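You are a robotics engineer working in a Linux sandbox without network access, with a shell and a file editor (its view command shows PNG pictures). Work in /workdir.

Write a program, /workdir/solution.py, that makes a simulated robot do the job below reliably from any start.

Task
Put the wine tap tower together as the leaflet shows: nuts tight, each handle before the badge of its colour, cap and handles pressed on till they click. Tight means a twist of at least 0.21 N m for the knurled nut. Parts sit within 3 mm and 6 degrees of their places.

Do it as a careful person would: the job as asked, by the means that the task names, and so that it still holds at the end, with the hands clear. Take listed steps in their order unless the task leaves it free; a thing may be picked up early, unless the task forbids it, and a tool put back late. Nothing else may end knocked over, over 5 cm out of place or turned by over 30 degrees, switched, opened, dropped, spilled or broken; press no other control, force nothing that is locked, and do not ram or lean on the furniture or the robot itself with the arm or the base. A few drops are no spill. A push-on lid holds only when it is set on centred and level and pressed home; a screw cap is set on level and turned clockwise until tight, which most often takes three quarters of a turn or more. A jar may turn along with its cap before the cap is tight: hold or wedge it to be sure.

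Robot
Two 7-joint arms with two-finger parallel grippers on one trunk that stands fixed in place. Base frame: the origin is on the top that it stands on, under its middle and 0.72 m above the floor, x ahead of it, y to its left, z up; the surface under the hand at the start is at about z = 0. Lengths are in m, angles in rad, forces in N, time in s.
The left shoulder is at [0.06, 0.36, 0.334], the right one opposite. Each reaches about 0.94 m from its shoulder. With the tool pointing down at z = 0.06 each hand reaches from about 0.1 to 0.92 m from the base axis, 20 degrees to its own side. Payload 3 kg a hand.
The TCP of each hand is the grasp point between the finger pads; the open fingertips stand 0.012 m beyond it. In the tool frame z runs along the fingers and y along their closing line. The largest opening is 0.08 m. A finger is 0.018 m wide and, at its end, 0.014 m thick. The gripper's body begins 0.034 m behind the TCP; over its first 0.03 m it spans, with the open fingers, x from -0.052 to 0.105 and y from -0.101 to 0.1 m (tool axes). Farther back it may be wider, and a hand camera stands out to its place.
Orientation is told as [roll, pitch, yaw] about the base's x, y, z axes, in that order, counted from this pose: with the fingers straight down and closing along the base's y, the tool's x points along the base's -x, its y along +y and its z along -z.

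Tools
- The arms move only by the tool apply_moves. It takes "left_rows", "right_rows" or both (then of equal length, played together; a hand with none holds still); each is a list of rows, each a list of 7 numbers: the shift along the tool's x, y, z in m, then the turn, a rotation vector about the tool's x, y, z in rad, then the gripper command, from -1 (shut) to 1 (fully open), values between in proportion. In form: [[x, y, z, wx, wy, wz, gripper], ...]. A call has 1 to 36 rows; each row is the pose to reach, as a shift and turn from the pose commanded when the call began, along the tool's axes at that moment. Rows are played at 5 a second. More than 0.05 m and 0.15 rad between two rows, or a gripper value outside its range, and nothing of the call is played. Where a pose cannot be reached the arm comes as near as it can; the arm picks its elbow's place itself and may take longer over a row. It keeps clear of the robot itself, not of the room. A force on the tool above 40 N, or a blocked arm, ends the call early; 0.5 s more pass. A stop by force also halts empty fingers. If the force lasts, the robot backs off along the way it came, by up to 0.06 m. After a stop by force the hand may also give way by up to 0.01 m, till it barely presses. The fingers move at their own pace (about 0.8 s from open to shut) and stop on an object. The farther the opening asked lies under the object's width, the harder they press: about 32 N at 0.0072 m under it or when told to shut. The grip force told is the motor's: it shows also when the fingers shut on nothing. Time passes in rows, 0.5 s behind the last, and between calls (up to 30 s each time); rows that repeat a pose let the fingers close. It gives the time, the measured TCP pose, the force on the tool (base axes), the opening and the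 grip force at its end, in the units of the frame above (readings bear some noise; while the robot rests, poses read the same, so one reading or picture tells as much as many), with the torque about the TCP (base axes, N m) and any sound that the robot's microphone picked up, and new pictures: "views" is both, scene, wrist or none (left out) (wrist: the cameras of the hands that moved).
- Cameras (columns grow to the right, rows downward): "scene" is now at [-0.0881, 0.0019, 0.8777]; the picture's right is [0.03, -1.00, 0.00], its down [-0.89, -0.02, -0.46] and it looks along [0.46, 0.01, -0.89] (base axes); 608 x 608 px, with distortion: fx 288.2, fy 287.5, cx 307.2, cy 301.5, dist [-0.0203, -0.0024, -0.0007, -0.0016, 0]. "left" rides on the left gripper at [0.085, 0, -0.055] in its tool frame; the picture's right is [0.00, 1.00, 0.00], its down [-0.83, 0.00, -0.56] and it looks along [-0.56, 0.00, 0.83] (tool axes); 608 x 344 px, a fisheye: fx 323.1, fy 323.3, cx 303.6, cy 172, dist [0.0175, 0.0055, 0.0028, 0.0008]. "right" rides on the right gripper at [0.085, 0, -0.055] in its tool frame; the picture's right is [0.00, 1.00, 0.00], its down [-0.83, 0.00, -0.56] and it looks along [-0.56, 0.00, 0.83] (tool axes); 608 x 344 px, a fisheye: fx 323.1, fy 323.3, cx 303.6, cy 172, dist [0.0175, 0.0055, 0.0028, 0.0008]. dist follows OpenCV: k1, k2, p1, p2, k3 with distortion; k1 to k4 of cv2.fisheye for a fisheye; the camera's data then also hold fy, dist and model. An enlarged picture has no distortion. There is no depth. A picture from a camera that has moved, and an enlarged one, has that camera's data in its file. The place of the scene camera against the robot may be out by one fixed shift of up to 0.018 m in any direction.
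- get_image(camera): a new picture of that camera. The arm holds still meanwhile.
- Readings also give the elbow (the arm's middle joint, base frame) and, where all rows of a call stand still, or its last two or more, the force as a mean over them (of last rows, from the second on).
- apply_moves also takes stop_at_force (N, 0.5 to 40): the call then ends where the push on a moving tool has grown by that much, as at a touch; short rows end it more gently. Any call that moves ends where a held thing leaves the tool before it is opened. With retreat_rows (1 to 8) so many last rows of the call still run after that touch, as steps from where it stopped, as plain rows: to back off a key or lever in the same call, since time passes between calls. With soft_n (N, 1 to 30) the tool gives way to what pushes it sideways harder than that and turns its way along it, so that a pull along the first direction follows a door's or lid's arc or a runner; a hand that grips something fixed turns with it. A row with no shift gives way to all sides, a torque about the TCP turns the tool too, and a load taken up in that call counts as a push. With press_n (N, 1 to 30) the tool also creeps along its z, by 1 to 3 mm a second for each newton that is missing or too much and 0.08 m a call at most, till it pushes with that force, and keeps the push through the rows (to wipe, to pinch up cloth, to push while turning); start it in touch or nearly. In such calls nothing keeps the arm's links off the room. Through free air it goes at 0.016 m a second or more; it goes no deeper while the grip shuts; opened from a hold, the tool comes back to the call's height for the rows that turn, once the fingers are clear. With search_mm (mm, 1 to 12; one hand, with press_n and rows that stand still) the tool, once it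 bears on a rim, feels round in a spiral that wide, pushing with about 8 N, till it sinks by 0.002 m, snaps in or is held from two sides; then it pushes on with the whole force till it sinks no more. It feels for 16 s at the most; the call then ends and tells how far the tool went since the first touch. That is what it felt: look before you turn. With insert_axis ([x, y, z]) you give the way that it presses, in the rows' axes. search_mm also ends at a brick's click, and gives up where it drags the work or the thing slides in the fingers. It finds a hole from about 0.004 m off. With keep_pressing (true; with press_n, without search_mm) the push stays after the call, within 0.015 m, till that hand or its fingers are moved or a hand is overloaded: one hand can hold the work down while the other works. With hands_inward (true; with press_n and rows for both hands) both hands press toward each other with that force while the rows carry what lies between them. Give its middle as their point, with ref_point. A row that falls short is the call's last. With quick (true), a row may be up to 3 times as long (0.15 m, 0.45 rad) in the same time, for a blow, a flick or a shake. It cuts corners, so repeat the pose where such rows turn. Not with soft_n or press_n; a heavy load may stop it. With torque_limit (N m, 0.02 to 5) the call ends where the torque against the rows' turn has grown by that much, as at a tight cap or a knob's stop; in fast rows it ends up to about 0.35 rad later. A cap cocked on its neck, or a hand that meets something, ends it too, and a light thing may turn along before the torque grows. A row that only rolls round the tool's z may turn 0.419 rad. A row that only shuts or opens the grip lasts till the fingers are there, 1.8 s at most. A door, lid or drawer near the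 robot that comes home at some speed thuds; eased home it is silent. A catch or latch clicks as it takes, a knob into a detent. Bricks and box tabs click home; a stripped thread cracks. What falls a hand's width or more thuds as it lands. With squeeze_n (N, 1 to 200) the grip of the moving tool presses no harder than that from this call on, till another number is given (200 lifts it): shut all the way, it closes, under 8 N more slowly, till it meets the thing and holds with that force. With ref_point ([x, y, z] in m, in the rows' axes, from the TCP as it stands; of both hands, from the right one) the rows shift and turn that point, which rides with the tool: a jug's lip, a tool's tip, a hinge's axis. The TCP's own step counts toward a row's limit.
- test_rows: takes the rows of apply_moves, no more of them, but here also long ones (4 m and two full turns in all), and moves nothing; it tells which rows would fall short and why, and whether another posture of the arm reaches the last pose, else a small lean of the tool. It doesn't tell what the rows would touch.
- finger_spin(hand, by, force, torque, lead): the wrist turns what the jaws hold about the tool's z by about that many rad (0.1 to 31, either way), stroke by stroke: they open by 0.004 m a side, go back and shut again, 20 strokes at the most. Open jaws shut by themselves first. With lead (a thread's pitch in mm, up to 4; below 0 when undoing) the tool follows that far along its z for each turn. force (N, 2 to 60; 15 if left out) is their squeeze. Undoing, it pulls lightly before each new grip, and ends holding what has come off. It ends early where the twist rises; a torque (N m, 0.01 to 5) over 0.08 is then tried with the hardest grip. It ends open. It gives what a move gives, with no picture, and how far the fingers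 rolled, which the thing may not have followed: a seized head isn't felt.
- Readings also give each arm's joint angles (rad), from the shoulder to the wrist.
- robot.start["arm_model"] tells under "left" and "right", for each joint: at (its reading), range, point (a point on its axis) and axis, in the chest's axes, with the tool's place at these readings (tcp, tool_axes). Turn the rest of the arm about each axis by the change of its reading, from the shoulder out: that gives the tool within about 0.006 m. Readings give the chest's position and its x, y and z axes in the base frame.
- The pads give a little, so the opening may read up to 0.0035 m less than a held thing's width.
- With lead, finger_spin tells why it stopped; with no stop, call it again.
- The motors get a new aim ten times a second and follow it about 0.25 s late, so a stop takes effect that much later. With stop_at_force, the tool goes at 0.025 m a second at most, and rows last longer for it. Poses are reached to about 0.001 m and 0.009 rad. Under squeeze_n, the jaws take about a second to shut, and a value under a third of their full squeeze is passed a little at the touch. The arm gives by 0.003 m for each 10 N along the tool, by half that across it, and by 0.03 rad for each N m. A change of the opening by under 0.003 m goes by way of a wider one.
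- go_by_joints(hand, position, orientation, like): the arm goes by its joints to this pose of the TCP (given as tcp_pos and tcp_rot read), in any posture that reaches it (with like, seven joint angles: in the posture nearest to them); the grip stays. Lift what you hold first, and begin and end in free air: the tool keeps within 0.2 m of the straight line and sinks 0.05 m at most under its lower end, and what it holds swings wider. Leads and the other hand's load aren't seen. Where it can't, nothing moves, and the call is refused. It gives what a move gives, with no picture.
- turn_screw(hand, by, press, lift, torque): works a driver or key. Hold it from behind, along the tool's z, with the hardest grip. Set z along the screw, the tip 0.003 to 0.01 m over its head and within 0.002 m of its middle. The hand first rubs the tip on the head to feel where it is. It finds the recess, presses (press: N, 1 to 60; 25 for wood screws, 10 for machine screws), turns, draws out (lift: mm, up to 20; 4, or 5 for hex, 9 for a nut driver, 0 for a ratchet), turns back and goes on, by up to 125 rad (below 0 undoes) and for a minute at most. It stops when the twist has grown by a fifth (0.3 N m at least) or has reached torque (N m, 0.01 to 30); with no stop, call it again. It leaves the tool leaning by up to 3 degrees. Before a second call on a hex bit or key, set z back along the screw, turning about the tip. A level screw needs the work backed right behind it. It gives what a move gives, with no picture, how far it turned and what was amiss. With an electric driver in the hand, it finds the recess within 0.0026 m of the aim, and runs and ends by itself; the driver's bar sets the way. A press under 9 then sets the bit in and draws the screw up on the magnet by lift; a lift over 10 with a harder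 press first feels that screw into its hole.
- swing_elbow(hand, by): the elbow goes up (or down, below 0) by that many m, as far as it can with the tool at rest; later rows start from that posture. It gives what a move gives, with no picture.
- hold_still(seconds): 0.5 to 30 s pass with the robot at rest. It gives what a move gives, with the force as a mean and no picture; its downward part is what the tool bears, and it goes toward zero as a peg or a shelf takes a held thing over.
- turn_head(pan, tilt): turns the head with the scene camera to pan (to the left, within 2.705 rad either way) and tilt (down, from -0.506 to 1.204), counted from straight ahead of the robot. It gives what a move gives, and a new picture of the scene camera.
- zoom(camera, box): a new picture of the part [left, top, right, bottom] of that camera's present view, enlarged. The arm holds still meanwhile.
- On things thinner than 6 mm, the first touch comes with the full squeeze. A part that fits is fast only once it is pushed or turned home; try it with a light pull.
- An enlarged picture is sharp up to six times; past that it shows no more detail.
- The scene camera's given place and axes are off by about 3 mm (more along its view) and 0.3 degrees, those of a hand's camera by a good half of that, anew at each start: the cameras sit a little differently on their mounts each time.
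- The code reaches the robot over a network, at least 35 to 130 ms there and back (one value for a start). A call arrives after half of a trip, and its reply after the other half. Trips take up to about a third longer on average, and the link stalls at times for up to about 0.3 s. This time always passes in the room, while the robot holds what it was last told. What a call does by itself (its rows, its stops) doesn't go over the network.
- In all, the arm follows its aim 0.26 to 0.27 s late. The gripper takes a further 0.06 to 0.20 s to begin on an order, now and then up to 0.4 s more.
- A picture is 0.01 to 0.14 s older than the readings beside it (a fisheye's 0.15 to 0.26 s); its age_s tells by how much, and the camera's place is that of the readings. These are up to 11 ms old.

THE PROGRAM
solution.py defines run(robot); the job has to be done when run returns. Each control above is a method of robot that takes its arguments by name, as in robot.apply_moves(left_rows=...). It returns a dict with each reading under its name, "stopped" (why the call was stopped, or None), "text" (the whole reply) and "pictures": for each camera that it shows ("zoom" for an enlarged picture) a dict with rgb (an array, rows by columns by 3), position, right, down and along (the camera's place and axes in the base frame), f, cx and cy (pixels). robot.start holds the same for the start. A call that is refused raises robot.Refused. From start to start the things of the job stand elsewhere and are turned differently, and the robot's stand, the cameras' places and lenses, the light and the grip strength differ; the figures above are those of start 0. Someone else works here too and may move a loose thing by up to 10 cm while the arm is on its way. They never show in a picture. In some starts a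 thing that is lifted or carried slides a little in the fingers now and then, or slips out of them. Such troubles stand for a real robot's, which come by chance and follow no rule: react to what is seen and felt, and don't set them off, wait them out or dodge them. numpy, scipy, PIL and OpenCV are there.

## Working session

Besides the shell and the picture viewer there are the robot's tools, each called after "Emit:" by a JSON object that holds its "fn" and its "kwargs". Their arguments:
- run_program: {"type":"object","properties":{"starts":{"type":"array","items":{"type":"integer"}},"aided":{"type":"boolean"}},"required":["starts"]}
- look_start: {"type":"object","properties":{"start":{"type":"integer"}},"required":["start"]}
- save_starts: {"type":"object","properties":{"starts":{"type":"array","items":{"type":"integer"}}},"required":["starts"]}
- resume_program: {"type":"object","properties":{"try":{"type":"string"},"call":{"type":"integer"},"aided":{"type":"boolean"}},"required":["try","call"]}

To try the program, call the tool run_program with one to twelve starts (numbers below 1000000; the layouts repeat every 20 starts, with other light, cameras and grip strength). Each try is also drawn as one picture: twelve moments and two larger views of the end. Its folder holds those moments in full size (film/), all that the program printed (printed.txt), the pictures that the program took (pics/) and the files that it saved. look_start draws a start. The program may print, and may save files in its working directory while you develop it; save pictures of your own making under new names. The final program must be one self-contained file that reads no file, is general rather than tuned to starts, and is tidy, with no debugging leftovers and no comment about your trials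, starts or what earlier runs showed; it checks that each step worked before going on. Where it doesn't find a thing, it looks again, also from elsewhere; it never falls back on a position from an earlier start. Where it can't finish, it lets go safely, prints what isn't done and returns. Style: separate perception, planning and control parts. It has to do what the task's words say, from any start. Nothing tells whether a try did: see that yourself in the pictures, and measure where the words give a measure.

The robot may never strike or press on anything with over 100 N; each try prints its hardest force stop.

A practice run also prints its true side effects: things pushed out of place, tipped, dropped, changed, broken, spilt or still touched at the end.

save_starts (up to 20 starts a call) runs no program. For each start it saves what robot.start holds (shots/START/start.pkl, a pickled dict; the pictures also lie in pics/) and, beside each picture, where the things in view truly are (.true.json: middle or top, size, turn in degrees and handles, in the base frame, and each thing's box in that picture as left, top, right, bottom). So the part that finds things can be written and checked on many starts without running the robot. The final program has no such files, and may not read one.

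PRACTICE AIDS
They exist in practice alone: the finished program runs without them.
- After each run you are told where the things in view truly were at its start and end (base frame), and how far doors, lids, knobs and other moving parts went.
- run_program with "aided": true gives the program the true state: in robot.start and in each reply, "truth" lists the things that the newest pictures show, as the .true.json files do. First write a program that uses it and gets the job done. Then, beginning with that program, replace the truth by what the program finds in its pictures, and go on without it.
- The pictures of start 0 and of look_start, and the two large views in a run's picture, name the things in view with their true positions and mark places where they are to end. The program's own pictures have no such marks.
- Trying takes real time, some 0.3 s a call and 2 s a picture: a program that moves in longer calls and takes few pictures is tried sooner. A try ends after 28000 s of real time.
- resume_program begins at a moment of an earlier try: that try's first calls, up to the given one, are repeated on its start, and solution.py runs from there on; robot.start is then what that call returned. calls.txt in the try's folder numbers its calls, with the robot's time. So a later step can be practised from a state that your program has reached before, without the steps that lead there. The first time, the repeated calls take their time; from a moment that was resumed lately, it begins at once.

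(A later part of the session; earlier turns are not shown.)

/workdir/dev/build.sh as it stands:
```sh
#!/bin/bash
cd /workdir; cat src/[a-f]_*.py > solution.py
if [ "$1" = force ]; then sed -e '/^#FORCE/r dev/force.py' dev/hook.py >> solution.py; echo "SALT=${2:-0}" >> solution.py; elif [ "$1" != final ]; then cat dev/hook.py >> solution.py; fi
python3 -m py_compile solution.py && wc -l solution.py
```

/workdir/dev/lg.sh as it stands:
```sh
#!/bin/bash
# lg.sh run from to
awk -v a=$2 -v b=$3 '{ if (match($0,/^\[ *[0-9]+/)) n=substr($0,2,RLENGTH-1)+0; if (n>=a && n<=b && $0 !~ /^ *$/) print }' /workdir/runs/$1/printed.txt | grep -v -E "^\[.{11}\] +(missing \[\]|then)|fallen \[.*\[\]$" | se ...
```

```bash
cd /workdir && cat src/f_job.py
```

```text
# ======================================================================================
# The job
# ======================================================================================

class Job:
    ATTEMPTS = 14
    WIDE = 0.17         # the radius of a picture that takes in a whole tray
    TIGHT = 0.32        # N m, half as much again as is asked

    def __init__(self, robot):
        self.link = Link(robot)
        self.arms = {name: Arm(self.link, name) for name in ("left", "right")}
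        self.cameras = Cameras(self.link, self.arms)
        self.world = World({hand: arm.reach for hand, arm in self.arms.items()}, np.array(robot.start["pictures"]["scene"]["position"]))
        self.tower, self.active = None, None
        self.levers = {}        # by the number of the tap
        self.pictures = []      # of the table as it was last known
        self.hints = []         # places where something may have changed since
        self.mirages = []       # parts that were not there when the hand came
        self.failures = []      # grasps that did not work
        self.stubborn = []      # parts as they lay when a hand did not get hold of them, or did not get them home

    # ---------------------------------------------------------------- getting about

    def reach_any(self, arm, stances):
        """Brings the arm into the first of these stances to which it finds a way. Returns whether there was one."""
        router = Router(arm.reach, max(arm.opening, arm.width), self.world.obstacles(arm.name), arm.load)
        for stance in stances:
            while len(router.barred) < 12 and (route := router.route(arm.stance, stance)):
                barred = arm.travel(route)
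                if barred is None:
                    return True
                router.barred.append(barred)
        return False

    def reach(self, arm, *poses):
        """Brings the hand to the first pose, in a stance that suits the others as well."""
        return self.reach_any(arm, arm.reach.stances(poses, self.world.obstacles(arm.name))[:6:2])

    def insist(self, arm, stances):
        """Like reach_any, but where no way is found, the arm backs out along its trail and looks for one from there."""
        for _ in range(10):
            if self.reach_any(arm, stances):
                return True
            if not (stances and arm.trail):
                break
            arm.go_by_joints(arm.trail.pop())
        return False

    def go(self, arm, *poses):
        if not self.reach(arm, *poses):
            raise Trouble(f"there is no free way for the {arm.name} hand")

    def rest(self, arm):
        pose = arm.reach.rest.pose
        if np.abs(arm.pose - pose).max() > 0.02 and not self.insist(arm, arm.reach.stances([pose], self.world.obstacles(arm.name))[:6:2]):
            raise Trouble(f"the {arm.name} hand finds no way back")
        arm.trail.clear()

    def rest_both(self):
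        for arm in self.arms.values():
            self.rest(arm)

    def use(self, hand):
        """That hand's arm, with the other one out of its way."""
        for arm in self.arms.values():
            if arm.name != hand:
                self.rest(arm)
        self.active = self.arms[hand]
        return self.active

    def nearest_hand(self, place):
        return min(self.arms, key=lambda hand: level_gap(self.arms[hand].reach.shoulder, place))

    def look(self, arm, target, radius, known=()):
        arm.hold(2)
        return self.cameras.view(arm.name, target, radius, known)

    def look_at(self, arm, body, margin):
        """A close picture of a part."""
        shape = body.kind.shape
        stems = [lever for lever in self.levers.values() if body.kind in (WASHER, NUT) and level_gap(lever.foot, body.foot) < 0.01]
        return self.look(arm, body.at((body.sunk + shape.height) / 2), margin + math.hypot(shape.radius, 0.4 * shape.height), stems)

    # ---------------------------------------------------------------- getting to know the room

    def find_tower(self):
        for pan in (0.0, 0.5, -0.5):
            self.cameras.turn_head(pan, 1.1)
            for ahead, aside in ((0.4, 0.0), (0.4, 0.2), (0.4, -0.2), (0.6, 0.0)):
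                tower = find_tower(self.cameras.view("scene", turn(pan * UP) @ [ahead, aside, TAP_HEIGHT], 0.27))
                if tower:
                    return tower
        raise Trouble("the tower is not to be seen")

    def calibrate_on(self, tap):
        """Looks at a tap from several sides with the nearer hand. Corrects that hand's camera, and returns the tap."""
        arm = self.use(self.nearest_hand(tap.foot))
        side = math.copysign(1, arm.reach.shoulder[1])
        self.go(arm, np.array([*(tap.foot + 0.14 * UP), 0.0, 0.45]))
        views = [self.look(arm, tap.foot, 0.045)]
        rims = sweep(views[0], tap, 0.6)
        if not rims:
            raise Trouble(f"the {arm.name} hand's camera does not find the tap")
        tap = rims[0]
        for yaw, pitch, height in ((0.0, 0.6, 0.075), (0.0, 0.1, 0.06), (0.8, 0.0, 0.075), (-1.2, 0.25, 0.08), (-2.5, 0.0, 0.075)):
            if self.reach(arm, np.array([*(tap.foot + height * UP), yaw * side, pitch])):
                views.append(self.look(arm, tap.foot, 0.02))
        self.cameras.errors[arm.name], tap = calibrate(views, tap, [0.002] * 3 + [0.003] * 3, [0.02, 0.02, FIXED])
        return tap

    def measure_rim(self, rim):
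        arm = self.use(self.nearest_hand(rim.foot))
        for height, yaw in ((0.09, 0.0), (0.13, 0.5)):
            self.go(arm, np.array([*(rim.foot + height * UP), yaw, 0.4]))
            view = self.look(arm, rim.foot, rim.kind.shape.radius + 0.015)
            start = best_shift(rim, [view], grid(span(0.008, 0.0005), span(0.008, 0.0005), [0]), 0.0005)
            fit = refine(start, [view], [0.002, 0.002, FIXED, FIXED, FIXED, FIXED])
            if fit.score > 0.6:
                return fit
        raise Trouble(f"a {rim.kind.name} is not where the others say")

    def measure_tower(self):
        self.rest_both()
        rough = self.find_tower()
        self.world.set_tower(rough)
        room = self.cameras.view("scene", rough.column.foot * [1, 1, 0], 0.75)
        self.world.set_leaflet(*find_leaflet(room))
        first, last = self.calibrate_on(rough.taps[0]), self.calibrate_on(rough.taps[-1])
        taps = [replace(first, foot=foot) for foot in np.linspace(first.foot, last.foot, 4)]
        tower = replace(rough, taps=taps)
        middle = (first.foot + last.foot) / 2 + tower.axes @ [COLUMN_SETBACK, 0, COLUMN_HEIGHT - TAP_HEIGHT]
        tower.column = replace(rough.column, foot=middle)
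        self.world.set_tower(tower)
        tower.taps[1:3] = [self.measure_rim(tap) for tap in taps[1:3]]
        tower.column = self.measure_rim(tower.column)
        self.world.set_tower(tower)
        self.tower = tower
        self.cameras.shift_head(rough, tower)
        room.correct(self.cameras.errors["scene"])
        self.world.set_leaflet(*find_leaflet(room))

    def round_tower(self, backs, lefts):
        """Places on the table, told from the tower's foot."""
        return self.tower.column.foot * [1, 1, 0] + grid(backs, lefts, [0]) @ self.tower.axes.T

    def look_twice(self, spot, radius):
        """Two pictures of a spot from different places, if the nearer hand can get them."""
        arm = self.use(self.nearest_hand(spot))
        spot, views = np.array([*spot[:2], PERCH_HEIGHT if spot[2] > ALOFT else 0.02]), []
        for pose in vantages(spot, self.world.obstacles(), self.cameras.lenses[arm.name][1]):
            if (not views or np.linalg.norm(pose[:3] - arm.position) > 0.09) and self.reach(arm, pose):
                arm.set_fingers(0.08)
                views.append(self.look(arm, spot, radius))
                views[-1].screen_off(self.world.screens())
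            if len(views) == 2:
                return views
        return None

    def doubts(self, part):
        """How often a part was not to be seen at that place when the hand came."""
        return sum(same_thing(part, other) for other in self.mirages)

    def setbacks(self, part):
        """How often a hand has not got hold of a part at that place."""
        return sum(level_gap(part.middle, other.middle) < 0.008 for other in self.stubborn)

    def survey(self, circles, kinds=KINDS, traces=None):
        """Looks at the parts within these circles. Kinds of which some are missing are also looked for on their sides."""
        def covered(part, views):
            return part.middle[2] < ALOFT and all(view.shows(view.pixel(part.middle), 1.3 * part.kind.shape.radius * view.scale(part.middle))
                                                 for view in views)

        def unchanged(part):
            return part.kind not in kinds or traces is not None and traces.query(part.middle[:2])[0] > part.kind.leeway

        def note(found, views):
            self.world.note([part for part in found if covered(part, views) and self.doubts(part) < (4 if part.score > SURE else 2)])

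        pairs = [views for circle in circles if (views := self.look_twice(*circle))]
        lost = self.world.missing()
        self.world.loose = [part for part in self.world.loose if unchanged(part) or not any(covered(part, views) for views in pairs)]
        for views in pairs:
            note(find_parts(views, [kind for kind in kinds if self.world.spare(kind)], self.world.floor, as_stocked), views)
        lost = [kind for kind in kinds if self.pictures and kind in lost + self.world.missing()]
        for views in pairs:
            note(find_parts(views, lost, self.world.floor, as_fallen, traces), views)

    def survey_tower(self, traces):
        """Looks for missing long parts on top of the tower, where these points of it have changed."""
        for circle in patches(traces)[:2]:
            kinds = [kind for kind in self.world.missing() if kind.long]
            if kinds and (views := self.look_twice(*circle)):
                self.world.note([part for part in find_parts(views, kinds, self.world.floor, as_perched, cKDTree(traces[:, :2]))
                                 if part.score > SEEN and self.doubts(part) < 2 and not any(same_thing(part, other) for other in self.world.mounted)])

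    def take_stock(self):
        """Finds the parts on their trays: roughly with the head's camera, then with those of the hands."""
        self.rest_both()
        sightings = [body.middle for body in apart([body for spot in self.round_tower([-0.1], [0.34, -0.34, 0.0])
                                                    for body in candidates(self.cameras.view("scene", spot, 0.2), KINDS, as_stocked, 0.72)])]
        spots = []
        while sightings:
            group = [place for place in sightings if level_gap(place, sightings[0]) < 0.25]
            spots.append((np.min(group, axis=0) + np.max(group, axis=0)) / 2)
            sightings = [place for place in sightings[1:] if level_gap(place, spots[-1]) > 0.125]
        self.survey([(spot, self.WIDE) for spot in spots])
        if self.world.missing():
            self.survey([(spot + [0.04, 0, 0], self.WIDE) for spot in spots])
        self.world.add_holders(self.tower)

    def picture_table(self):
        self.rest_both()
        self.pictures = [self.cameras.view("scene", spot, 0.4) for spot in self.round_tower([-0.1], [0.25, -0.35])]

    def review(self):
        """Finds out what has become of the parts since the table was last pictured."""
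        def traces(height, places):
            spots = [np.array([*place[:2], height]) + grid(span(0.02, 0.005), span(0.02, 0.005), [0]) for place in places]
            return np.concatenate([changes(old, new, height) for old, new in zip(before, self.pictures)] + spots)

        before, hints, self.hints = self.pictures, self.hints, []
        self.picture_table()
        points = traces(0.015, hints)
        points = points[(np.abs(points[:, 1]) < BENCH_SIDE + 0.02) & (points[:, 0] < BENCH_BACK + 0.02) & (points[:, 0] > 0)]
        if len(points):
            self.survey(patches(points)[:6], traces=cKDTree(points[:, :2]))
        self.survey_tower(self.world.on_tower(traces(PERCH_HEIGHT, [hint for hint in hints if hint[2] > ALOFT])))
        if hints and self.world.missing():
            self.survey([(hints[-1] * [1, 1, 0], self.WIDE)], self.world.missing())

    def search(self, kind, spots):
        """Sees to it that a part of this kind is known: where a hand has last seen one, or else anywhere on the table."""
        if not self.world.parts(kind):
            self.world.note([part for part in self.stubborn if part.kind is kind and not self.doubts(part)][-1:])
        while not self.world.parts(kind):
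            if not spots:
                raise Hopeless(f"no {kind.name} is to be found")
            self.survey([(spots.pop(0), self.WIDE)], self.world.missing())

    # ---------------------------------------------------------------- moving one part

    def confirm(self, arm, part):
        """The part as the hand sees it from just above, provided that the plan for it still holds."""
        seen = find_again(part, self.look_at(arm, part, 0.012), self.world.floor)
        self.world.loose.remove(part)
        if seen is not None and np.linalg.norm((seen.middle - part.middle) * [1, 1, 0.6]) < 0.003 and seen.axis @ part.axis > 0.96:
            return seen
        if seen is not None and (seen.score > CLEAR or sum(same_thing(part, move.part) for move in self.failures) < 4):
            self.world.loose.append(seen.facing(UP))
            raise Trouble(f"the {part.kind.name} lies otherwise than it seemed to")
        self.mirages.append(part)
        if part.score < SURE or self.doubts(part) < 2:
            self.hints.append(part.middle)
            raise Trouble(f"the {part.kind.name} is no longer where it was")
        return part

    def close_on(self, arm, grasp):
        """Goes round the part from just above it, shuts the fingers and lifts it."""
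        pose, name = grasp.pose.copy(), grasp.part.kind.name
        if arm.feel([pose], step=0.004):
            if arm.position[2] > pose[2] + 0.0025:
                raise Trouble(f"the fingers met something on their way round the {name}")
            pose[2] = arm.position[2] + 0.001
        arm.settle(pose)
        load = to_hand(grasp.part.facing(-arm.axes[:, 2]), arm.position, arm.axes)
        arm.set_fingers(Arm.SHUT, squeeze_n=200)
        if arm.width < Arm.EMPTY + 0.001 or grasp.skew < 0.2 and abs(arm.width - grasp.width) > 0.0035:
            raise Trouble(f"the fingers did not close on the {name}")
        axis = unit(load.axis * [1, 0, 1]) if grasp.skew < 0.75 else load.axis
        arm.load = replace(load, foot=load.at(grasp.station) * [1, 0, 1] - grasp.station * axis, axis=axis)
        if arm.feel([grasp.above], step=0.005, force=15):
            raise Trouble(f"the {name} is stuck")

    def pick(self, plan):
        """Takes up a part. Returns the arm that holds it, and the opening at which its fingers are clear of it."""
        arm = self.use(plan.hand)
        self.failures.append(plan)
        arm.set_fingers(plan.opening)
        if not (self.reach(arm, plan.above, plan.pose) and arm.can_reach(plan.pose)):
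            self.stubborn.append(plan.part)
            raise Trouble(f"the {arm.name} arm cannot come down to the {plan.part.kind.name}")
        grasp = plan.adapted(self.confirm(arm, plan.part))
        self.hints.append(grasp.part.middle)
        if abs(grasp.opening - plan.opening) > 0.001:
            arm.set_fingers(grasp.opening)
        opening = arm.opening
        arm.settle(grasp.above)
        try:
            self.close_on(arm, grasp)
        except Trouble:
            self.stubborn.append(grasp.part)
            self.let_go(arm, opening, grasp.above)
            raise
        self.hints.pop()
        arm.trail = plan.onward[::-1]
        return arm, opening

    def bring(self, arm, opening, goal):
        """Carries the load to just over a seat or a siding."""
        if not self.insist(arm, goal_stances(arm.load, opening, goal, arm.reach, self.world.obstacles(arm.name), arm.pose[3])[:5]):
            raise Trouble(f"there is no way to bring the {arm.load.kind.name} over its place")

    def check_load(self, arm, bias):
        """Sees how the part sits in the fingers now. Returns how far that moves its foot."""
        view = self.look_at(arm, arm.carried, 0.014)
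        seen = find_in_hand(arm.carried, view, arm.position, arm.axes, bias)
        moved = np.linalg.norm(seen.foot - arm.carried.foot)
        if seen.score < (0.25 if moved < 0.002 else 0.4):
            raise Trouble(f"the {seen.kind.name} sits badly in the fingers")
        arm.load = to_hand(seen, arm.position, arm.axes)
        return moved

    def insert(self, arm, opening, seat, bias):
        """Lowers the load into the seat. Returns whether it got home; if not, it is drawn out again."""
        for _ in range(3):
            self.bring(arm, opening, seat)
            if self.check_load(arm, bias) < 0.004:
                break
        waiting, close, entered, home = seat.way_in(arm.load, arm.pose[3])
        beyond = shifted(home, -0.005 * UP)
        self.link.sounds.clear()
        arm.settle(waiting)
        if not arm.feel([close], step=0.005):
            arm.settle(close)
            arm.feel([entered, beyond], step=0.0025)

        def short():
            return arm.position[2] - home[2] > (0.005 if seat.kind.clicks else 0.002) and not self.clicked()

        for reach in (3, 5):
            if short():
                before = arm.position[2]
                arm.press(4, search_mm=reach)
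                if before - arm.position[2] > 0.0015 and short():
                    arm.feel([beyond], step=0.0025)
            if not seat.kind.clicks and seat.catches(arm.carried):
                return True
        if seat.kind.clicks and (not short() or seat.catches(arm.carried)) and self.click_home(arm):
            return True
        arm.feel([shifted(arm.pose, (waiting[2] - arm.position[2]) * UP)], step=0.005, force=15)
        return False

    def clicked(self):
        return any("snap" in sound or "click" in sound for sound in self.link.sounds)

    def click_home(self, arm):
        for force in (12, 20, 28):
            arm.press(force)
            if self.clicked():
                return True
        return False

    def let_go(self, arm, opening, clear=None):
        """Opens the fingers, and takes the hand to a pose that is clear of the part, or else straight up."""
        arm.load = None
        arm.set_fingers(opening)
        arm.move(shifted(arm.pose, 0.05 * UP) if clear is None else clear)

    def set_down(self, arm, opening):
        """Lowers the load until it or the hand rests on something, and lets go."""
        arm.feel([shifted(arm.pose, -(arm.carried.lowest + 0.004) * UP)], step=0.004)
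        self.hints.append(arm.carried.middle)
        self.let_go(arm, opening)

    def set_aside(self, arm, opening):
        """Puts the load on a free place or, if there is no way to one, down where the hand is."""
        try:
            self.bring(arm, opening, Siding(self.world, arm.position))
        finally:
            if arm.load is not None:
                self.set_down(arm, opening)

    def draw_out(self, drag):
        """Sets a fingertip on a part and draws it along what it rests on."""
        arm = self.use(drag.hand)
        self.failures.append(drag)
        self.stubborn.append(drag.part)
        arm.set_fingers(drag.opening)
        self.go(arm, *drag.way)
        arm.settle(drag.above)
        self.world.loose.remove(drag.part)
        self.hints += [drag.part.middle, drag.part.middle + drag.end[:3] - drag.pose[:3]]
        if arm.feel([shifted(drag.pose, -0.009 * UP)], step=0.002):
            arm.wipe(drag.end, 4)
        arm.feel([np.array([*arm.position[:2], *drag.above[2:]])], force=10)

    def make_way(self, parts):
        """Moves one of these parts, which no hand can use as they lie, or else what is in its way, to a free place."""
        for part in sorted(parts, key=self.setbacks):
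            move = clearing_move(part, self.world, self.arms, self.failures, self.setbacks(part) // 2)
            if move is not None:
                print(f"  the {move.part.kind.name} is moved to a free place first")
                if isinstance(move, Drag):
                    self.draw_out(move)
                else:
                    self.set_aside(*self.pick(move))
                    self.failures.pop()
                return
        if all(part.score > SURE and self.doubts(part) > 1 for part in parts):
            raise Hopeless(f"no hand can get at the {parts[0].kind.name}")
        self.mirages += parts
        self.stubborn += parts
        self.hints += [part.middle for part in parts]
        self.world.loose = [part for part in self.world.loose if part not in parts]

    def deliver(self, seat):
        """Takes a part to the seat, or does what has to come first. Returns whether the seat is worth a look afterwards."""
        parts = list(filter(seat.holds, self.world.parts(seat.kind))) or self.world.parts(seat.kind)
        grasp = choose_grasp([part for part in parts if self.setbacks(part) % 5 < 3], seat, self.world, self.arms, self.failures)
        try:
            if grasp is None:
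                self.make_way(parts)
                return seat.holds(parts[0])
            arm, opening = self.pick(grasp)
            try:
                if not any(self.insert(arm, opening, seat, bias) for bias in (0.3, 0.12, 0.0)):
                    raise Trouble(f"the {seat.kind.name} does not go home")
            except Trouble as trouble:
                print(f"  {trouble}")
                self.set_aside(arm, opening)
                return False
        except Dropped as drop:
            print(f"  {drop}")
            self.active.set_fingers(drop.part.kind.grip_width + drop.part.kind.play)
            self.link.call("hold_still", seconds=3)
            return level_gap(drop.part.middle, seat.foot) < 0.03
        self.failures.pop()
        self.let_go(arm, opening)
        return True

    def inspect(self, body):
        """The part at or over that place on the tower, looked for from several sides; None if it is not there."""
        arm, seen = self.active, None
        for yaw in (None, 0.0, 0.9, -0.9):
            if yaw is not None and not self.reach(arm, np.array([*(body.tip + 0.06 * UP), yaw, 0.25])):
                continue
            view = self.look_at(arm, body, 0.018)
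            fit = find_mounted(body, view)
            if fit.score > SEEN + 0.05 * (body.kind is WASHER) and view.coloured(fit) > 0.2:
                if in_place(fit, body):
                    return fit
                seen = fit if fit.foot[2] > body.foot[2] else seen
        return seen

    def mount(self, seat):
        """Brings a part to its seat, trying again after mishaps. Returns it as it then sits."""
        spots = list(self.round_tower([0.15, -0.08, -0.3], [0.0, -0.25, 0.25, -0.48, 0.48]))
        self.mirages, self.stubborn = [], []
        self.picture_table()
        for attempt in range(self.ATTEMPTS):
            try:
                if attempt:
                    self.review()
                self.search(seat.kind, spots)
                self.link.sounds.clear()
                seen = self.inspect(seat.body) if self.deliver(seat) else None
                if seen is not None and in_place(seen, seat.body) and (self.clicked() or not seat.kind.clicks):
                    self.world.mounted.append(seen)
                    return seen
                if seen is not None:
                    self.world.loose.append(seen)
                    self.stubborn.append(seen)
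            except Trouble as trouble:
                print(f"  {trouble}")
                if self.active.load is not None:
                    raise
        raise Hopeless(f"the {seat.kind.name} could not be put on")

    # ---------------------------------------------------------------- screwing

    def screw_down(self, arm, nut, down):
        """Turns a nut in strokes with a light grip, then with the full one. Returns whether it withstood the twist twice running."""
        opening = NUT.grip_width + NUT.play
        first, stroke = stroke_range(down.tip, opening + 0.002, arm.reach, self.world.obstacles(without=nut))

        def grip(height, force):
            arm.set_fingers(opening)
            back = wrapped(first - arm.pose[3] - stroke / 2) + stroke / 2
            if back > 0.1:
                arm.roll(-back, 0.4)
            arm.settle(np.array([*nut.foot[:2], height, first, 0.0]), 0.0007)
            arm.set_fingers(Arm.SHUT, squeeze_n=force)
            if abs(arm.width - NUT.grip_width) > 0.003:
                raise Trouble("the nut is not between the fingers")

        self.go(arm, *(np.array([*(nut.tip + rise * UP), yaw, 0.0]) for rise, yaw in ((0.04, first), (0, first), (0, first - stroke))))
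        turned, proofs = 0.0, 0
        try:
            while turned < 40 and proofs < 2:
                height = max(nut.tip[2] - THREAD_LEAD * turned / (2 * math.pi), down.tip[2])
                if not proofs:
                    grip(height, 10)
                    angle, stiff = arm.roll(stroke, 0.2, torque_limit=0.11)
                    turned += angle
                    if not stiff and turned < 23:
                        continue
                grip(height, 200)
                angle, stiff = arm.roll(0.6, 0.02, torque_limit=self.TIGHT + float(np.clip(arm.reading("wrist_torque")[2], 0, 0.08)))
                turned += angle
                proofs = proofs + 1 if stiff else 0
        finally:
            self.let_go(arm, opening)
        return proofs == 2

    def tighten(self, nut):
        down = nut.moved(-THREAD_LENGTH * UP)
        for _ in range(3):
            try:
                tight = self.screw_down(self.active, nut, down)
            except Trouble as trouble:
                print(f"  {trouble}")
                tight = False
            seen = self.inspect(down)
            if seen is not None:
                nut.foot = np.array([*down.foot[:2], seen.foot[2]])
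                if tight and in_place(seen, down):
                    return
        raise Trouble("the nut does not screw down tight")

    # ---------------------------------------------------------------- the leaflet's steps

    def on_tap(self, kind, number):
        rim = self.tower.taps[number].foot
        if kind is LEVER:
            return Seat(kind, rim + kind.seat * UP, rim, -kind.seat - 0.001)
        return Seat(kind, rim + kind.seat * UP, self.levers[number].tip)

    def fit_cap(self):
        rim = self.tower.column.foot
        self.mount(Seat(CAP, rim + CAP.seat * UP, rim, CAP.sunk))

    def fit_lever(self, number):
        self.levers[number] = self.mount(self.on_tap(LEVER, number))

    def fit_washer(self, number):
        self.mount(self.on_tap(WASHER, number))

    def fit_nut(self, number):
        seat = self.on_tap(NUT, number)
        nut = self.mount(seat)
        nut.foot, nut.axis = seat.foot, UP
        self.tighten(nut)

    def fit_handle(self, number):
        self.mount(self.on_tap(HANDLES[self.tower.colours[number]], number))

    def steps(self):
        """The name of each step, and what does it."""
        yield "the cap", self.fit_cap
        parts = (("lever", self.fit_lever), ("washer", self.fit_washer), ("nut", self.fit_nut))
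        for fits, numbers in ((parts, (0,)), (parts, (1, 2, 3)), ((("handle", self.fit_handle),), (0, 1, 2, 3))):
            for name, fit in fits:
                for number in numbers:
                    yield f"the {name} of tap {number + 1}", partial(fit, number)

    def withdraw(self, arm):
        """Lowers what the hand may still hold until it rests on something, lets go and takes the hand away."""
        try:
            if arm.load is not None:
                self.set_down(arm, arm.width + arm.load.kind.play)
            self.rest(arm)
        except (Trouble, Dropped) as trouble:
            print(f"  {trouble}")

    def run(self):
        to_do = dict(self.steps())
        try:
            self.measure_tower()
            self.take_stock()
            for name in list(to_do):
                to_do[name]()
                del to_do[name]
                print(f"done: {name}")
        except (Trouble, Hopeless) as trouble:
            print(f"stopped: {trouble}")
            print(f"not done: {', '.join(to_do)}")
        for arm in self.arms.values():
            self.withdraw(arm)


def run(robot):
    Job(robot).run()
```

```bash
cd /workdir && cat dev/lg2.sh; ls -d */038* 2>/dev/null | head -20; grep -n "1500\|cpu" dev/*.py dev/build.sh | head -20
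```

```text
#!/bin/bash
bash /workdir/dev/lg.sh $1 $2 $3 ${4:-150} | grep -v -E "^[0-9]+ (survey|missing|mounted|press|> heard|feel False|fallen \[[^]]*\] [0-9]+s \[.+\])" | sed -E 's/ \| err \[[^]]*\]//; s/ +/ /g; s/ cr 0.0//; s/ above//'
runs/038_start72
runs/038_start73
runs/038_start74
runs/038_start75
runs/038_start76
runs/038_start77
runs/038_start78
runs/038_start79
runs/038_start81
runs/038_start83
runs/038_start84
runs/038_start86
dev/dry.py:39:    if verbose: print(f'{seat.kind.name:13s} {g.hand:5s}',np.round(g.pose[:2],3),g.pose[3:],f'cost {g.cost:.2f} strain {st.strain:.2f} room {room*1000:.0f}',q,'seat',arm.pose[3:],f'legs {rb.legs-l0} T {rb.t-t0:.0f} cpu {tc:.1f} {time.time()-t:.1f}')
dev/force.py:3:LIMIT,CPU=3300,1500
dev/fr.py:12:    r,cpu=R[s['id']]; T.append(cpu); bs=[unflat(b) for b,_ in r]; things=s['now']+s['tr']; t=s['truth']
dev/fr.py:22:g=np.array(good); print(len(g),'mean',g.mean(0),'sd',g.std(0),'cpu',np.mean(T),max(T))
dev/hook.py:119:    _p('END cpu',round(_time.process_time()))
dev/leaf.py:35:        p=minimize(f,p,args=(bl,),method='Nelder-Mead',options=dict(initial_simplex=p+np.vstack([np.zeros(6),np.diag([.01,.01,.03,.02,.005,.005])]),maxfev=1500)).x
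```

```bash
cd /workdir && bash dev/lg2.sh 038_start79 270 590 | cut -c1-200 | head -120
```

```text
276 FORCED nut [ 0.34 -0.09 0.26]
277 miss left [-19.9 -197.7 -39.3] [-0.038 -0.045] goal [ 0.357 0.112 0.299 0.005 -0.143] rows 1 T 1.4 [ 0.77 -0.02 0.28 2.32 -0.22 0.75 1.18]
 the nut slipped out of the fingers
296 + nut [317.0 -147.3 15.7] tilt 91.3 sc 0.78 tt 90
296 choose Seat nut None 0.1s
296 choose Siding nut None 0.6s
296 choose thorough Siding nut None 3.4s
296 drag nut left [ 0.269 -0.147 0.045 -1.414 0.1 ] op 0.080 by [-100.0 0.0] cost 0.53 4.9s
 the nut is moved to a free place first
303 feel True tcp [269.2 -148.2 44.7] foot None F [0.4 1.3 0.2] w 0.08
304 miss left [1.1 0.0 -17.5] [-0.002 0.001] goal [ 0.169 -0.147 0.045 -1.414 0.099] rows 25 T 5.7 [ 0.89 0.58 0.42 2.21 -0.49 0.55 0.29]
304 wiped [1.1 0.0 -17.4] [3.5 -1.3 2.9]
347 + nut [289.3 -147.0 8.0] tilt 180.0 sc 0.85
347 choose Seat nut None 0.6s
347 choose Siding nut None 0.6s
347 choose thorough Siding nut None 3.0s
347 drag nut None 1.5s
347 drag thorough nut None 9.7s
347 choose Siding yellow handle right [ 0.323 -0.192 0.075 0.8 0.1 ] st 0.065 lean 0.10 skew 0.00 cost 0.79 1.1s
 the yellow handle is moved to a free place first
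353 again yellow handle [322.8 -192.8 49.1] tilt 0.0 sc 0.94 moved [-0.3 -0.5 1.0]
362 feel True tcp [539.1 -279.9 68.1] foot [539.1 -280.0 1.0] F [0.2 0.3 1.3] w 0.0238
400 + yellow handle [538.8 -280.4 40.0] tilt 0.0 sc 1.00
400 choose Seat nut right [ 0.29 -0.147 0.021 1.6 -0.2 ] st 0.021 lean -0.20 skew 0.00 cost 2.29 9.7s
408 again nut [289.9 -148.4 10.8] tilt 180.0 sc 0.66 moved [0.1 -2.3 1.4]
 the nut lies otherwise than it seemed to
413 choose Seat nut None 0.7s
413 choose Siding nut left [ 0.29 -0.149 0.021 1.571 -0.45 ] st 0.003 lean 2.69 skew 0.00 cost 6.13 2.3s
 the nut is moved to a free place first
421 again nut [289.9 -148.8 10.3] tilt 180.0 sc 0.51 moved [0.1 -0.4 -0.5]
427 barred left [ 0.167 -0.167 0.17 -0.8 0.85 ] [0.84 0.71 0.49 1.59 0.1 1.66 0.53] from [ 0.254 -0.151 0.17 1.571 -0.449] [ 0.85 0.48 0.45
432 feel True tcp [166.0 -166.4 22.5] foot [166.7 -167.2 22.0] F [-0.9 -0.8 -0.9] w 0.0305
471 + nut [163.0 -163.2 14.4] tilt 89.5 sc 0.57 tt 90
471 choose Seat nut None 0.2s
471 choose Siding nut right [ 0.171 -0.171 0.016 -0.538 0.65 ] st 0.021 lean -0.91 skew 0.26 cost 3.48 18.8s
 the nut is moved to a free place first
480 again nut [163.8 -164.2 13.4] tilt 90.0 sc 0.66 tt 90 moved [0.8 -1.0 -1.0]
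 the nut lies otherwise than it seemed to
494 choose Seat nut None 0.2s
494 choose Siding nut right [ 0.164 -0.163 0.015 -1.2 -0.45 ] st 0.011 lean 1.12 skew 0.38 cost 3.60 32.9s
 the nut is moved to a free place first
498 barred right [ 0.164 -0.163 0.055 -1.2 -0.45 ] [-0.02 0.04 1.17 2.99 -0.67 0.57 -3.28] from [ 0.176 -0.146 0.104 -1.284 -0.454] [ 0.63 -0.
498 reach_any right False 1 1.3s [ 0.164 -0.163 0.055 -1.2 -0.45 ]
 the right arm cannot come down to the nut
509 choose Seat nut None 0.2s
509 choose Siding nut None 28.5s
509 choose thorough Siding nut right [ 0.157 -0.157 0.015 -0.611 0.25 ] st 0.021 lean 1.82 skew 0.20 behind cost 3.74 143.1s
 the nut is moved to a free place first
517 again nut [163.6 -164.0 15.2] tilt 89.7 sc 0.75 tt 90 moved [-0.2 0.3 1.8]
 the fingers did not close on the nut
544 reach_any right False 3 0.0s [ 0.22 -0.423 0.332 0. 0.301]
547 + nut [168.3 -164.3 14.9] tilt 100.0 sc 0.56 tt 90
547 choose Seat nut None 0.2s
547 choose thorough Siding nut right [ 0.175 -0.169 0.018 -0.539 0.15 ] st 0.003 lean 1.90 skew 0.10 behind cost 4.32 135.6s
 the nut is moved to a free place first
556 again nut [168.7 -164.6 16.1] tilt 78.4 sc 0.62 tt 90 moved [0.3 -0.3 1.2]
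 the nut is no longer where it was
572 + nut [199.2 -112.4 19.0] tilt 103.7 sc 0.68 tt 90
572 choose Seat nut None 0.2s
572 choose Siding nut left [ 0.189 -0.111 0.019 -0.166 -0.05 ] st 0.021 lean 1.76 skew 0.00 cost 3.38 2.4s
 the nut is moved to a free place first
581 again nut [195.0 -110.4 19.0] tilt 92.0 sc 0.43 tt 90 moved [-4.2 2.0 -0.0]
 the nut lies otherwise than it seemed to
581 RESULT FAIL nut 1 forced Hopeless('the nut could not be put on')
587 choose Seat lever left [0.345 0.397 0.058 0. 0.3 ] st 0.048 lean 0.30 skew 0.00 cost 1.12 3.4s
```

```bash
cd /workdir && grep -n "class Siding" -A60 src/d_plan.py
```

```text
458:class Siding:
459-    """Free places on the table, where a part can be put out of the way, or so that it can be taken up better."""
460-
461-    def __init__(self, world, near):
462-        self.places = world.free_places(near)
463-        self.arms = [(reach, world.obstacles(hand)) for hand, reach in world.reaches.items()]
464-
465-    @staticmethod
466-    def allows(kind, skew):
467-        return not kind.long or skew < 0.7 or skew > Grasp.ENDWISE
468-
469-    @staticmethod
470-    def unrest(load, pitch):
471-        """How far the load is, at this pitch, from the attitude that it is to have: upright, unless it is long and would topple."""
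472-        part = from_hand(load, np.zeros(3), tool_axes([0, 0, 0, 0, pitch])).facing(UP)
473-        if hand_depth(pitch) > max(0.018, 0.002 - part.lowest):
474-            return math.inf
475-        stands = not load.kind.long or load.kind.clicks and part.tilt < 0.02
476-        return part.tilt if stands else 0.2 + abs(part.tilt - math.pi / 2)
477-
478-    def best_pitch(self, load):
479-        pitches = [np.clip(upright_pitch(load), -0.65, 1.05), *np.linspace(-0.65, 1.05, 18)]
480-        return min(pitches, key=lambda pitch: self.unrest(load, pitch) + 0.1 * abs(pitch))
481-
482-    def cost(self, grasp):
483-        return 2 * self.unrest(grasp.load, self.best_pitch(grasp.load)) + 2 * min(grasp.skew, 1.3 - grasp.skew)
484-
485-    def handy(self, place, axis):
486-        """Whether some hand will be able to take a long part from behind when it lies there."""
487-        pose = np.array([*(place + 0.02 * unit(axis * [1, 1, 0]) + 0.016 * UP), math.atan2(axis[1], axis[0]), 0.45])
488-        return any(room_at([pose], 0.03, obstacles) > SNUG and reach.stances([pose], obstacles) for reach, obstacles in self.arms)
489-
490-    def choices(self, load, yaw):
491-        """Ways down, each with its cost."""
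492-        pose = np.array([0, 0, 0, yaw, self.best_pitch(load)])
493-        part = from_hand(load, np.zeros(3), tool_axes(pose))
494-        for rank, place in enumerate(self.places):
495-            down = shifted(pose, place - [*part.middle[:2], min(part.lowest, -hand_depth(pose[4]))])
496-            awkward = part.kind.long and part.tilt > 0.1 and not self.handy(place, part.axis)
497-            yield [shifted(down, 0.04 * UP), down], 0.25 * rank + 2 * awkward
498-
499-
500-def goal_stances(load, opening, goal, reach, obstacles, near):
501-    """The stances from which the hand can put its load into a seat or siding and let go; the best first, and yaws near that one."""
502-    options = []
503-    for yaw in [near, *YAWS]:
504-        for way, cost in goal.choices(load, yaw):
505-            room = room_at(way, opening, obstacles)
506-            for stance in reach.stances([way[0], way[-1]], obstacles)[:1] if room > SNUG else ():
507-                options.append((cost + stance.strain + 0.1 * abs(wrapped(yaw - near)) + 0.1 * abs(yaw) + 100 * max(0.0, 0.008 - room), stance))
508-    return [stance for _, stance in sorted(options, key=lambda option: option[0])]
509-
510-
511-class Move:
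512-    """What a hand is to do with a part. It comes to the pose from the one above it, with its fingers at the opening."""
513-    hand, cost = "", 0.0
514-    part = pose = above = opening = None
515-
516-    @property
517-    def way(self):
518-        return [self.above, self.pose]
```

```bash
cd /workdir && bash dev/lg2.sh 038_start81 770 1050 | cut -c1-200 | head -120
```

```text
775 FORCED green handle [ 0.38 -0.2 0.33]
776 miss right [-22.1 -203.7 -23.5] [-0.01 0.015] goal [ 0.399 -0.001 0.354 0.801 0.287] rows 1 T 1.0 [ 0.49 -0.42 0.01 2.46 -0.08 1.39 -0.26]
 the green handle slipped out of the fingers
795 + green handle [333.4 -214.5 22.4] tilt 95.3 sc 0.66 tt 86
795 + red handle [310.6 -254.1 48.3] tilt 0.0 sc 0.82 tt 15
795 choose Seat green handle None 0.1s
795 choose Siding green handle None 0.3s
795 choose thorough Siding green handle None 1.6s
795 drag green handle right [ 0.344 -0.238 0.048 0. 0.7 ] op 0.033 by [96.6 -25.9] cost -0.17 2.8s
 the green handle is moved to a free place first
800 feel True tcp [344.3 -237.8 42.9] foot None F [0.2 -0.1 -0.6] w 0.0327
801 wiped [-34.6 9.8 -17.3] [-1.1 1.7 0.4]
830 + green handle [340.1 -209.4 19.1] tilt 88.2 sc 0.76 tt 87
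830 choose Seat green handle None 0.1s
830 choose Siding green handle None 0.3s
830 choose thorough Siding green handle right [ 0.351 -0.208 0.026 -0.419 0.6 ] st 0.03 lean 2.13 skew 0.56 cr 1.0 slanting cost 4.24 2.9s
 the green handle is moved to a free place first
837 again green handle [339.2 -209.4 19.0] tilt 90.0 sc 0.72 tt 87 moved [-0.9 -0.0 -0.1]
839 feel True tcp [354.9 -210.7 33.1] foot None F [0.5 1.2 1.3] w 0.0466
 the fingers met something on their way round the green handle
852 + green handle [340.0 -209.8 16.4] tilt 86.9 sc 0.70 tt 87
852 + red handle [312.5 -256.2 45.9] tilt 0.0 sc 0.85 tt 15
852 choose Seat green handle None 0.1s
852 choose Siding green handle None 0.4s
852 choose thorough Siding green handle right [ 0.351 -0.209 0.026 -0.516 0.85 ] st 0.03 lean 2.35 skew 0.63 cr 1.0 cost 4.86 3.5s
 the green handle is moved to a free place first
859 again green handle [339.3 -209.5 19.1] tilt 90.1 sc 0.75 tt 87 moved [-0.6 0.3 2.7]
866 feel True tcp [350.9 -207.9 43.0] foot None F [0.7 0.5 0.5] w 0.0518
 the fingers met something on their way round the green handle
879 + green handle [339.9 -209.6 17.9] tilt 87.9 sc 0.72 tt 87
879 choose Seat green handle None 0.1s
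879 choose thorough Siding green handle left [ 0.351 -0.208 0.025 -0.416 0.7 ] st 0.03 lean 2.23 skew 0.56 cr 1.0 slanting cost 5.15 6.6s
 the green handle is moved to a free place first
887 again green handle [339.2 -209.0 19.9] tilt 89.8 sc 0.82 tt 87 moved [-0.7 0.6 2.0]
889 feel True tcp [356.7 -210.2 33.5] foot None F [0.2 0.0 1.0] w 0.0506
 the fingers met something on their way round the green handle
900 + green handle [340.0 -209.4 18.1] tilt 88.0 sc 0.72 tt 87
900 choose Seat [] None 0.0s
900 choose thorough Siding green handle right [ 0.351 -0.208 0.025 -0.417 0.6 ] st 0.03 lean 2.13 skew 0.56 cr 1.0 slanting cost 6.42 3.1s
 the green handle is moved to a free place first
907 again green handle [339.3 -209.3 18.9] tilt 90.2 sc 0.72 tt 87 moved [-0.7 0.1 0.8]
908 feel True tcp [353.3 -207.8 28.9] foot None F [1.6 0.8 0.4] w 0.0465
 the fingers met something on their way round the green handle
921 + green handle [340.5 -211.0 18.5] tilt 87.8 sc 0.76 tt 87
921 + red handle [312.0 -255.7 48.4] tilt 0.0 sc 0.78 tt 15
921 choose Seat green handle None 0.1s
921 drag green handle right [ 0.354 -0.21 0.044 -0.157 0.9 ] op 0.000 by [96.6 -25.9] cost -0.68 2.5s
 the green handle is moved to a free place first
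926 feel True tcp [354.2 -209.9 42.7] foot None F [-0.1 0.0 1.4] w 0.0
927 wiped [-28.3 7.8 -9.0] [-0.4 0.6 0.7]
957 + green handle [362.8 -210.2 18.0] tilt 90.0 sc 0.76 tt 87
957 choose Seat green handle None 0.1s
957 choose Siding green handle None 0.5s
957 choose thorough Siding green handle left [ 0.356 -0.213 0.021 -0.338 0.6 ] st 0.048 lean 2.17 skew 0.56 slanting cost 6.44 4.7s
 the green handle is moved to a free place first
966 again green handle [361.9 -209.7 18.4] tilt 90.3 sc 0.82 tt 87 moved [-0.9 0.5 0.4]
971 feel True tcp [357.9 -213.1 25.2] foot None F [0.8 0.0 -0.2] w 0.0557
 the fingers met something on their way round the green handle
990 + green handle [362.6 -210.3 19.0] tilt 90.0 sc 0.70 tt 87
990 + red handle [324.5 -243.3 48.0] tilt 0.0 sc 1.00 tt 0
990 choose Seat green handle None 0.1s
990 choose Siding green handle None 0.4s
990 choose thorough Siding green handle None 2.4s
990 drag green handle right [ 0.402 -0.246 0.042 0.471 -0. ] op 0.080 by [96.6 -25.9] cost -0.31 4.6s
 the green handle is moved to a free place first
998 feel True tcp [401.7 -244.9 40.4] foot None F [-0.3 -0.2 0.7] w 0.0802
999 wiped [-91.8 25.7 -1.2] [-0.6 -0.5 1.0]
1028 + green handle [364.9 -211.0 22.0] tilt 95.1 sc 0.67 tt 87
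1028 choose Seat green handle None 0.1s
1028 choose thorough Siding green handle None 2.4s
1028 drag green handle right [ 0.367 -0.256 0.046 0. 0.1 ] op 0.080 by [96.6 -25.9] cost -0.25 5.4s
 the green handle is moved to a free place first
1031 feel True tcp [367.1 -255.4 41.8] foot None F [-0.4 0.2 1.3] w 0.0802
1032 wiped [-47.5 13.1 -12.3] [-0.2 -0.6 0.1]
1045 RESULT FAIL handle 1 forced Hopeless('the green handle could not be put on')
1048 choose Seat pink handle right [ 0.325 -0.347 0.074 0. 0.4 ] st 0.065 lean 0.40 skew 0.00 cost 1.25 1.5s
```

```bash
cd /workdir && bash dev/lg2.sh 038_start86 520 1040 | cut -c1-200 | head -150
```

```text
521 RESULT ok lever 4 forced 108
524 choose Seat washer None 0.0s
524 choose Siding washer None 0.2s
524 choose thorough Siding washer None 1.1s
524 drag washer left [0.343 0.301 0.046 0.628 0.7 ] op 0.033 by [-77.9 45.0] cost 0.74 7.5s
 the washer is moved to a free place first
529 feel True tcp [343.0 300.9 37.3] foot None F [1.3 0.2 -0.5] w 0.0329
530 wiped [62.0 -35.5 -9.3] [4.5 -4.3 0.4]
561 + washer [339.2 255.1 5.8] tilt 89.0 sc 0.65 tt 0
561 choose Seat washer None 0.0s
561 choose Siding washer None 0.2s
561 choose thorough Siding washer left [ 0.339 0.255 0.012 -1.571 -0.1 ] st 0.004 lean -0.10 skew 1.00 cr 1.0 cost 6.87 2.7s
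 the washer is moved to a free place first
568 again None moved None
 the washer is no longer where it was
580 + washer [339.8 249.7 31.0] tilt 88.1 sc 0.76 tt 0
580 choose Seat washer None 0.1s
580 choose Siding washer left [0.34 0.251 0.037 1.306 0.75 ] st 0.004 lean -0.95 skew 0.97 slanting cost 4.88 1.7s
 the washer is moved to a free place first
586 again washer [347.2 252.8 30.9] tilt 88.9 sc 0.61 tt 0 moved [7.4 3.1 -0.1]
 the washer lies otherwise than it seemed to
590 choose Seat washer None 0.1s
590 choose Siding washer left [ 0.347 0.253 0.036 -1.836 -0.35 ] st 0.004 lean 1.30 skew 0.97 slanting cost 5.51 2.2s
 the washer is moved to a free place first
597 again None moved None
 the washer is no longer where it was
609 + washer [355.4 281.0 22.0] tilt 88.4 sc 0.60 tt 0
609 choose Seat washer None 0.1s
609 choose Siding washer None 0.2s
609 choose thorough Siding washer None 1.3s
609 drag washer left [0.342 0.326 0.047 0.314 0.7 ] op 0.080 by [-77.9 45.0] cost 0.79 8.5s
 the washer is moved to a free place first
642 + washer [355.6 279.9 16.8] tilt 88.9 sc 0.64 tt 0
642 choose Seat washer None 0.1s
642 choose thorough Siding washer None 1.0s
642 drag washer left [0.329 0.318 0.042 0.628 0.7 ] op 0.080 by [-77.9 45.0] cost 0.85 7.6s
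 the washer is moved to a free place first
646 feel True tcp [328.7 318.1 36.9] foot None F [-0.1 0.4 0.5] w 0.0801
647 wiped [73.4 -42.1 -4.8] [-0.4 -0.3 1.0]
675 + washer [355.4 280.0 18.5] tilt 88.6 sc 0.62 tt 0
675 choose Seat [] None 0.0s
675 choose thorough Siding washer None 0.9s
675 drag washer left [0.353 0.327 0.044 0. 0.5 ] op 0.080 by [-77.9 45.0] cost 0.59 7.5s
 the washer is moved to a free place first
680 feel True tcp [353.7 325.8 37.4] foot None F [1.2 0.6 0.3] w 0.08
681 wiped [0.1 0.9 -12.8] [1.1 -2.0 6.1]
710 + washer [272.9 318.4 12.3] tilt 0.0 sc 1.06 tt 0
710 + washer [355.7 280.8 23.2] tilt 88.3 sc 0.71 tt 0
710 choose Seat washer right [0.273 0.319 0.023 1.2 0.2 ] st 0.004 lean 0.20 skew 0.00 cost 2.17 0.8s
718 again washer [272.6 318.0 12.1] tilt 0.0 sc 0.96 tt 0 moved [-0.3 -0.4 -0.2]
729 inhand washer [333.4 93.7 272.9] tilt 0.1 sc 0.71 tt 0 d [-0.6 -0.2 0.5]
735 feel True tcp [335.3 95.1 219.1] foot [334.5 94.7 204.4] F [0.6 0.2 -0.2] w 0.0196
739 RESULT ok washer 2 420
742 choose Seat washer None 0.1s
742 choose Siding washer None 0.3s
742 choose thorough Siding washer right [0.355 0.282 0.029 2.441 0.6 ] st 0.004 lean -0.93 skew 0.63 cost 6.53 3.8s
 the washer is moved to a free place first
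750 again None moved None
 the washer is no longer where it was
760 reach_any right False 3 0.0s [ 0.22 -0.424 0.333 0. 0.301]
770 + washer [340.4 255.3 6.2] tilt 87.1 sc 0.70 tt 0
770 choose Seat washer None 0.0s
770 choose Siding washer None 0.2s
770 choose thorough Siding washer right [0.34 0.256 0.014 1.569 0.45 ] st 0.004 lean 0.45 skew 1.00 cr 1.0 slanting cost 7.44 4.9s
 the washer is moved to a free place first
779 again washer [347.5 252.1 8.8] tilt 88.7 sc 0.62 tt 0 moved [7.1 -3.2 2.6]
 the washer is no longer where it was
799 + washer [339.6 249.7 31.6] tilt 87.9 sc 0.76 tt 0
799 choose Seat washer None 0.1s
799 choose Siding washer right [ 0.339 0.25 0.037 -1.189 -0.45 ] st 0.004 lean 1.03 skew 0.92 cost 5.13 1.6s
 the washer is moved to a free place first
808 again None moved None
 the washer is no longer where it was
819 + washer [366.4 276.5 8.4] tilt 84.9 sc 0.61 tt 0
819 choose Seat washer None 0.1s
819 choose Siding washer None 0.3s
819 choose thorough Siding washer None 1.3s
819 drag washer left [ 0.383 0.322 0.031 -0.157 -0. ] op 0.080 by [30.3 17.5] cost 1.28 3.4s
 the washer is moved to a free place first
846 + washer [355.5 280.9 21.3] tilt 86.5 sc 0.63 tt 0
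846 choose Seat washer None 0.0s
846 choose Siding washer None 0.2s
846 choose thorough Siding washer None 1.1s
846 drag washer left [0.336 0.294 0.046 1.1 0.8 ] op 0.033 by [-77.9 45.0] cost 0.73 7.7s
 the washer is moved to a free place first
882 + washer [355.6 280.9 20.0] tilt 86.4 sc 0.67 tt 0
882 choose Seat washer None 0.0s
882 choose Siding washer None 0.2s
882 choose thorough Siding washer None 1.2s
882 drag washer left [0.356 0.282 0.045 1.414 0.7 ] op 0.000 by [-77.9 45.0] cost 0.47 7.7s
 the washer is moved to a free place first
886 feel True tcp [355.1 282.2 37.2] foot None F [0.1 -0.2 0.3] w 0.0
887 wiped [73.9 -42.1 -8.2] [-0.3 0.9 1.4]
919 + washer [355.3 280.9 21.6] tilt 87.2 sc 0.65 tt 0
919 choose Seat washer None 0.0s
919 choose thorough Siding washer None 1.0s
919 drag washer left [0.32 0.312 0.046 0.942 0.9 ] op 0.080 by [-77.9 45.0] cost 0.85 7.2s
 the washer is moved to a free place first
952 + washer [355.2 280.9 20.7] tilt 88.7 sc 0.67 tt 0
952 choose Seat [] None 0.0s
952 choose thorough Siding washer None 1.3s
952 drag washer left [ 0.339 0.325 0.046 -2.827 -0.5 ] op 0.080 by [-77.9 45.0] cost 0.84 8.5s
 the washer is moved to a free place first
985 + washer [355.7 280.1 17.1] tilt 87.1 sc 0.64 tt 0
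985 choose Seat [] None 0.0s
985 drag washer left [ 0.341 0.299 0.042 -2.513 -0.6 ] op 0.033 by [-43.3 25.0] cost 1.61 9.3s
 the washer is moved to a free place first
990 > stopped in row 8 (left hand): the force on the tool passed its limit at 40 N (the readings are from after the stop)
990 feel True tcp [341.2 298.3 37.3] foot None F [0.5 -0.3 -0.9] w 0.0331
991 > stopped in row 9 (left hand): the force on the tool passed its limit at 40 N (the readings are from after the stop)
991 wiped [21.2 -12.1 -5.2] [0.4 -0.3 0.9]
1017 + washer [355.4 280.9 21.8] tilt 87.3 sc 0.59 tt 0
1017 choose Seat washer None 0.1s
1017 drag washer left [0.317 0.308 0.047 0.942 0.6 ] op 0.080 by [-77.9 45.0] cost 0.91 8.6s
 the washer is moved to a free place first
1035 RESULT FAIL washer 3 Hopeless('the washer could not be put on')
1038 choose Seat washer left [0.295 0.346 0.024 0. 0.5 ] st 0.004 lean 0.50 skew 0.00 cost 1.61 1.1s
```

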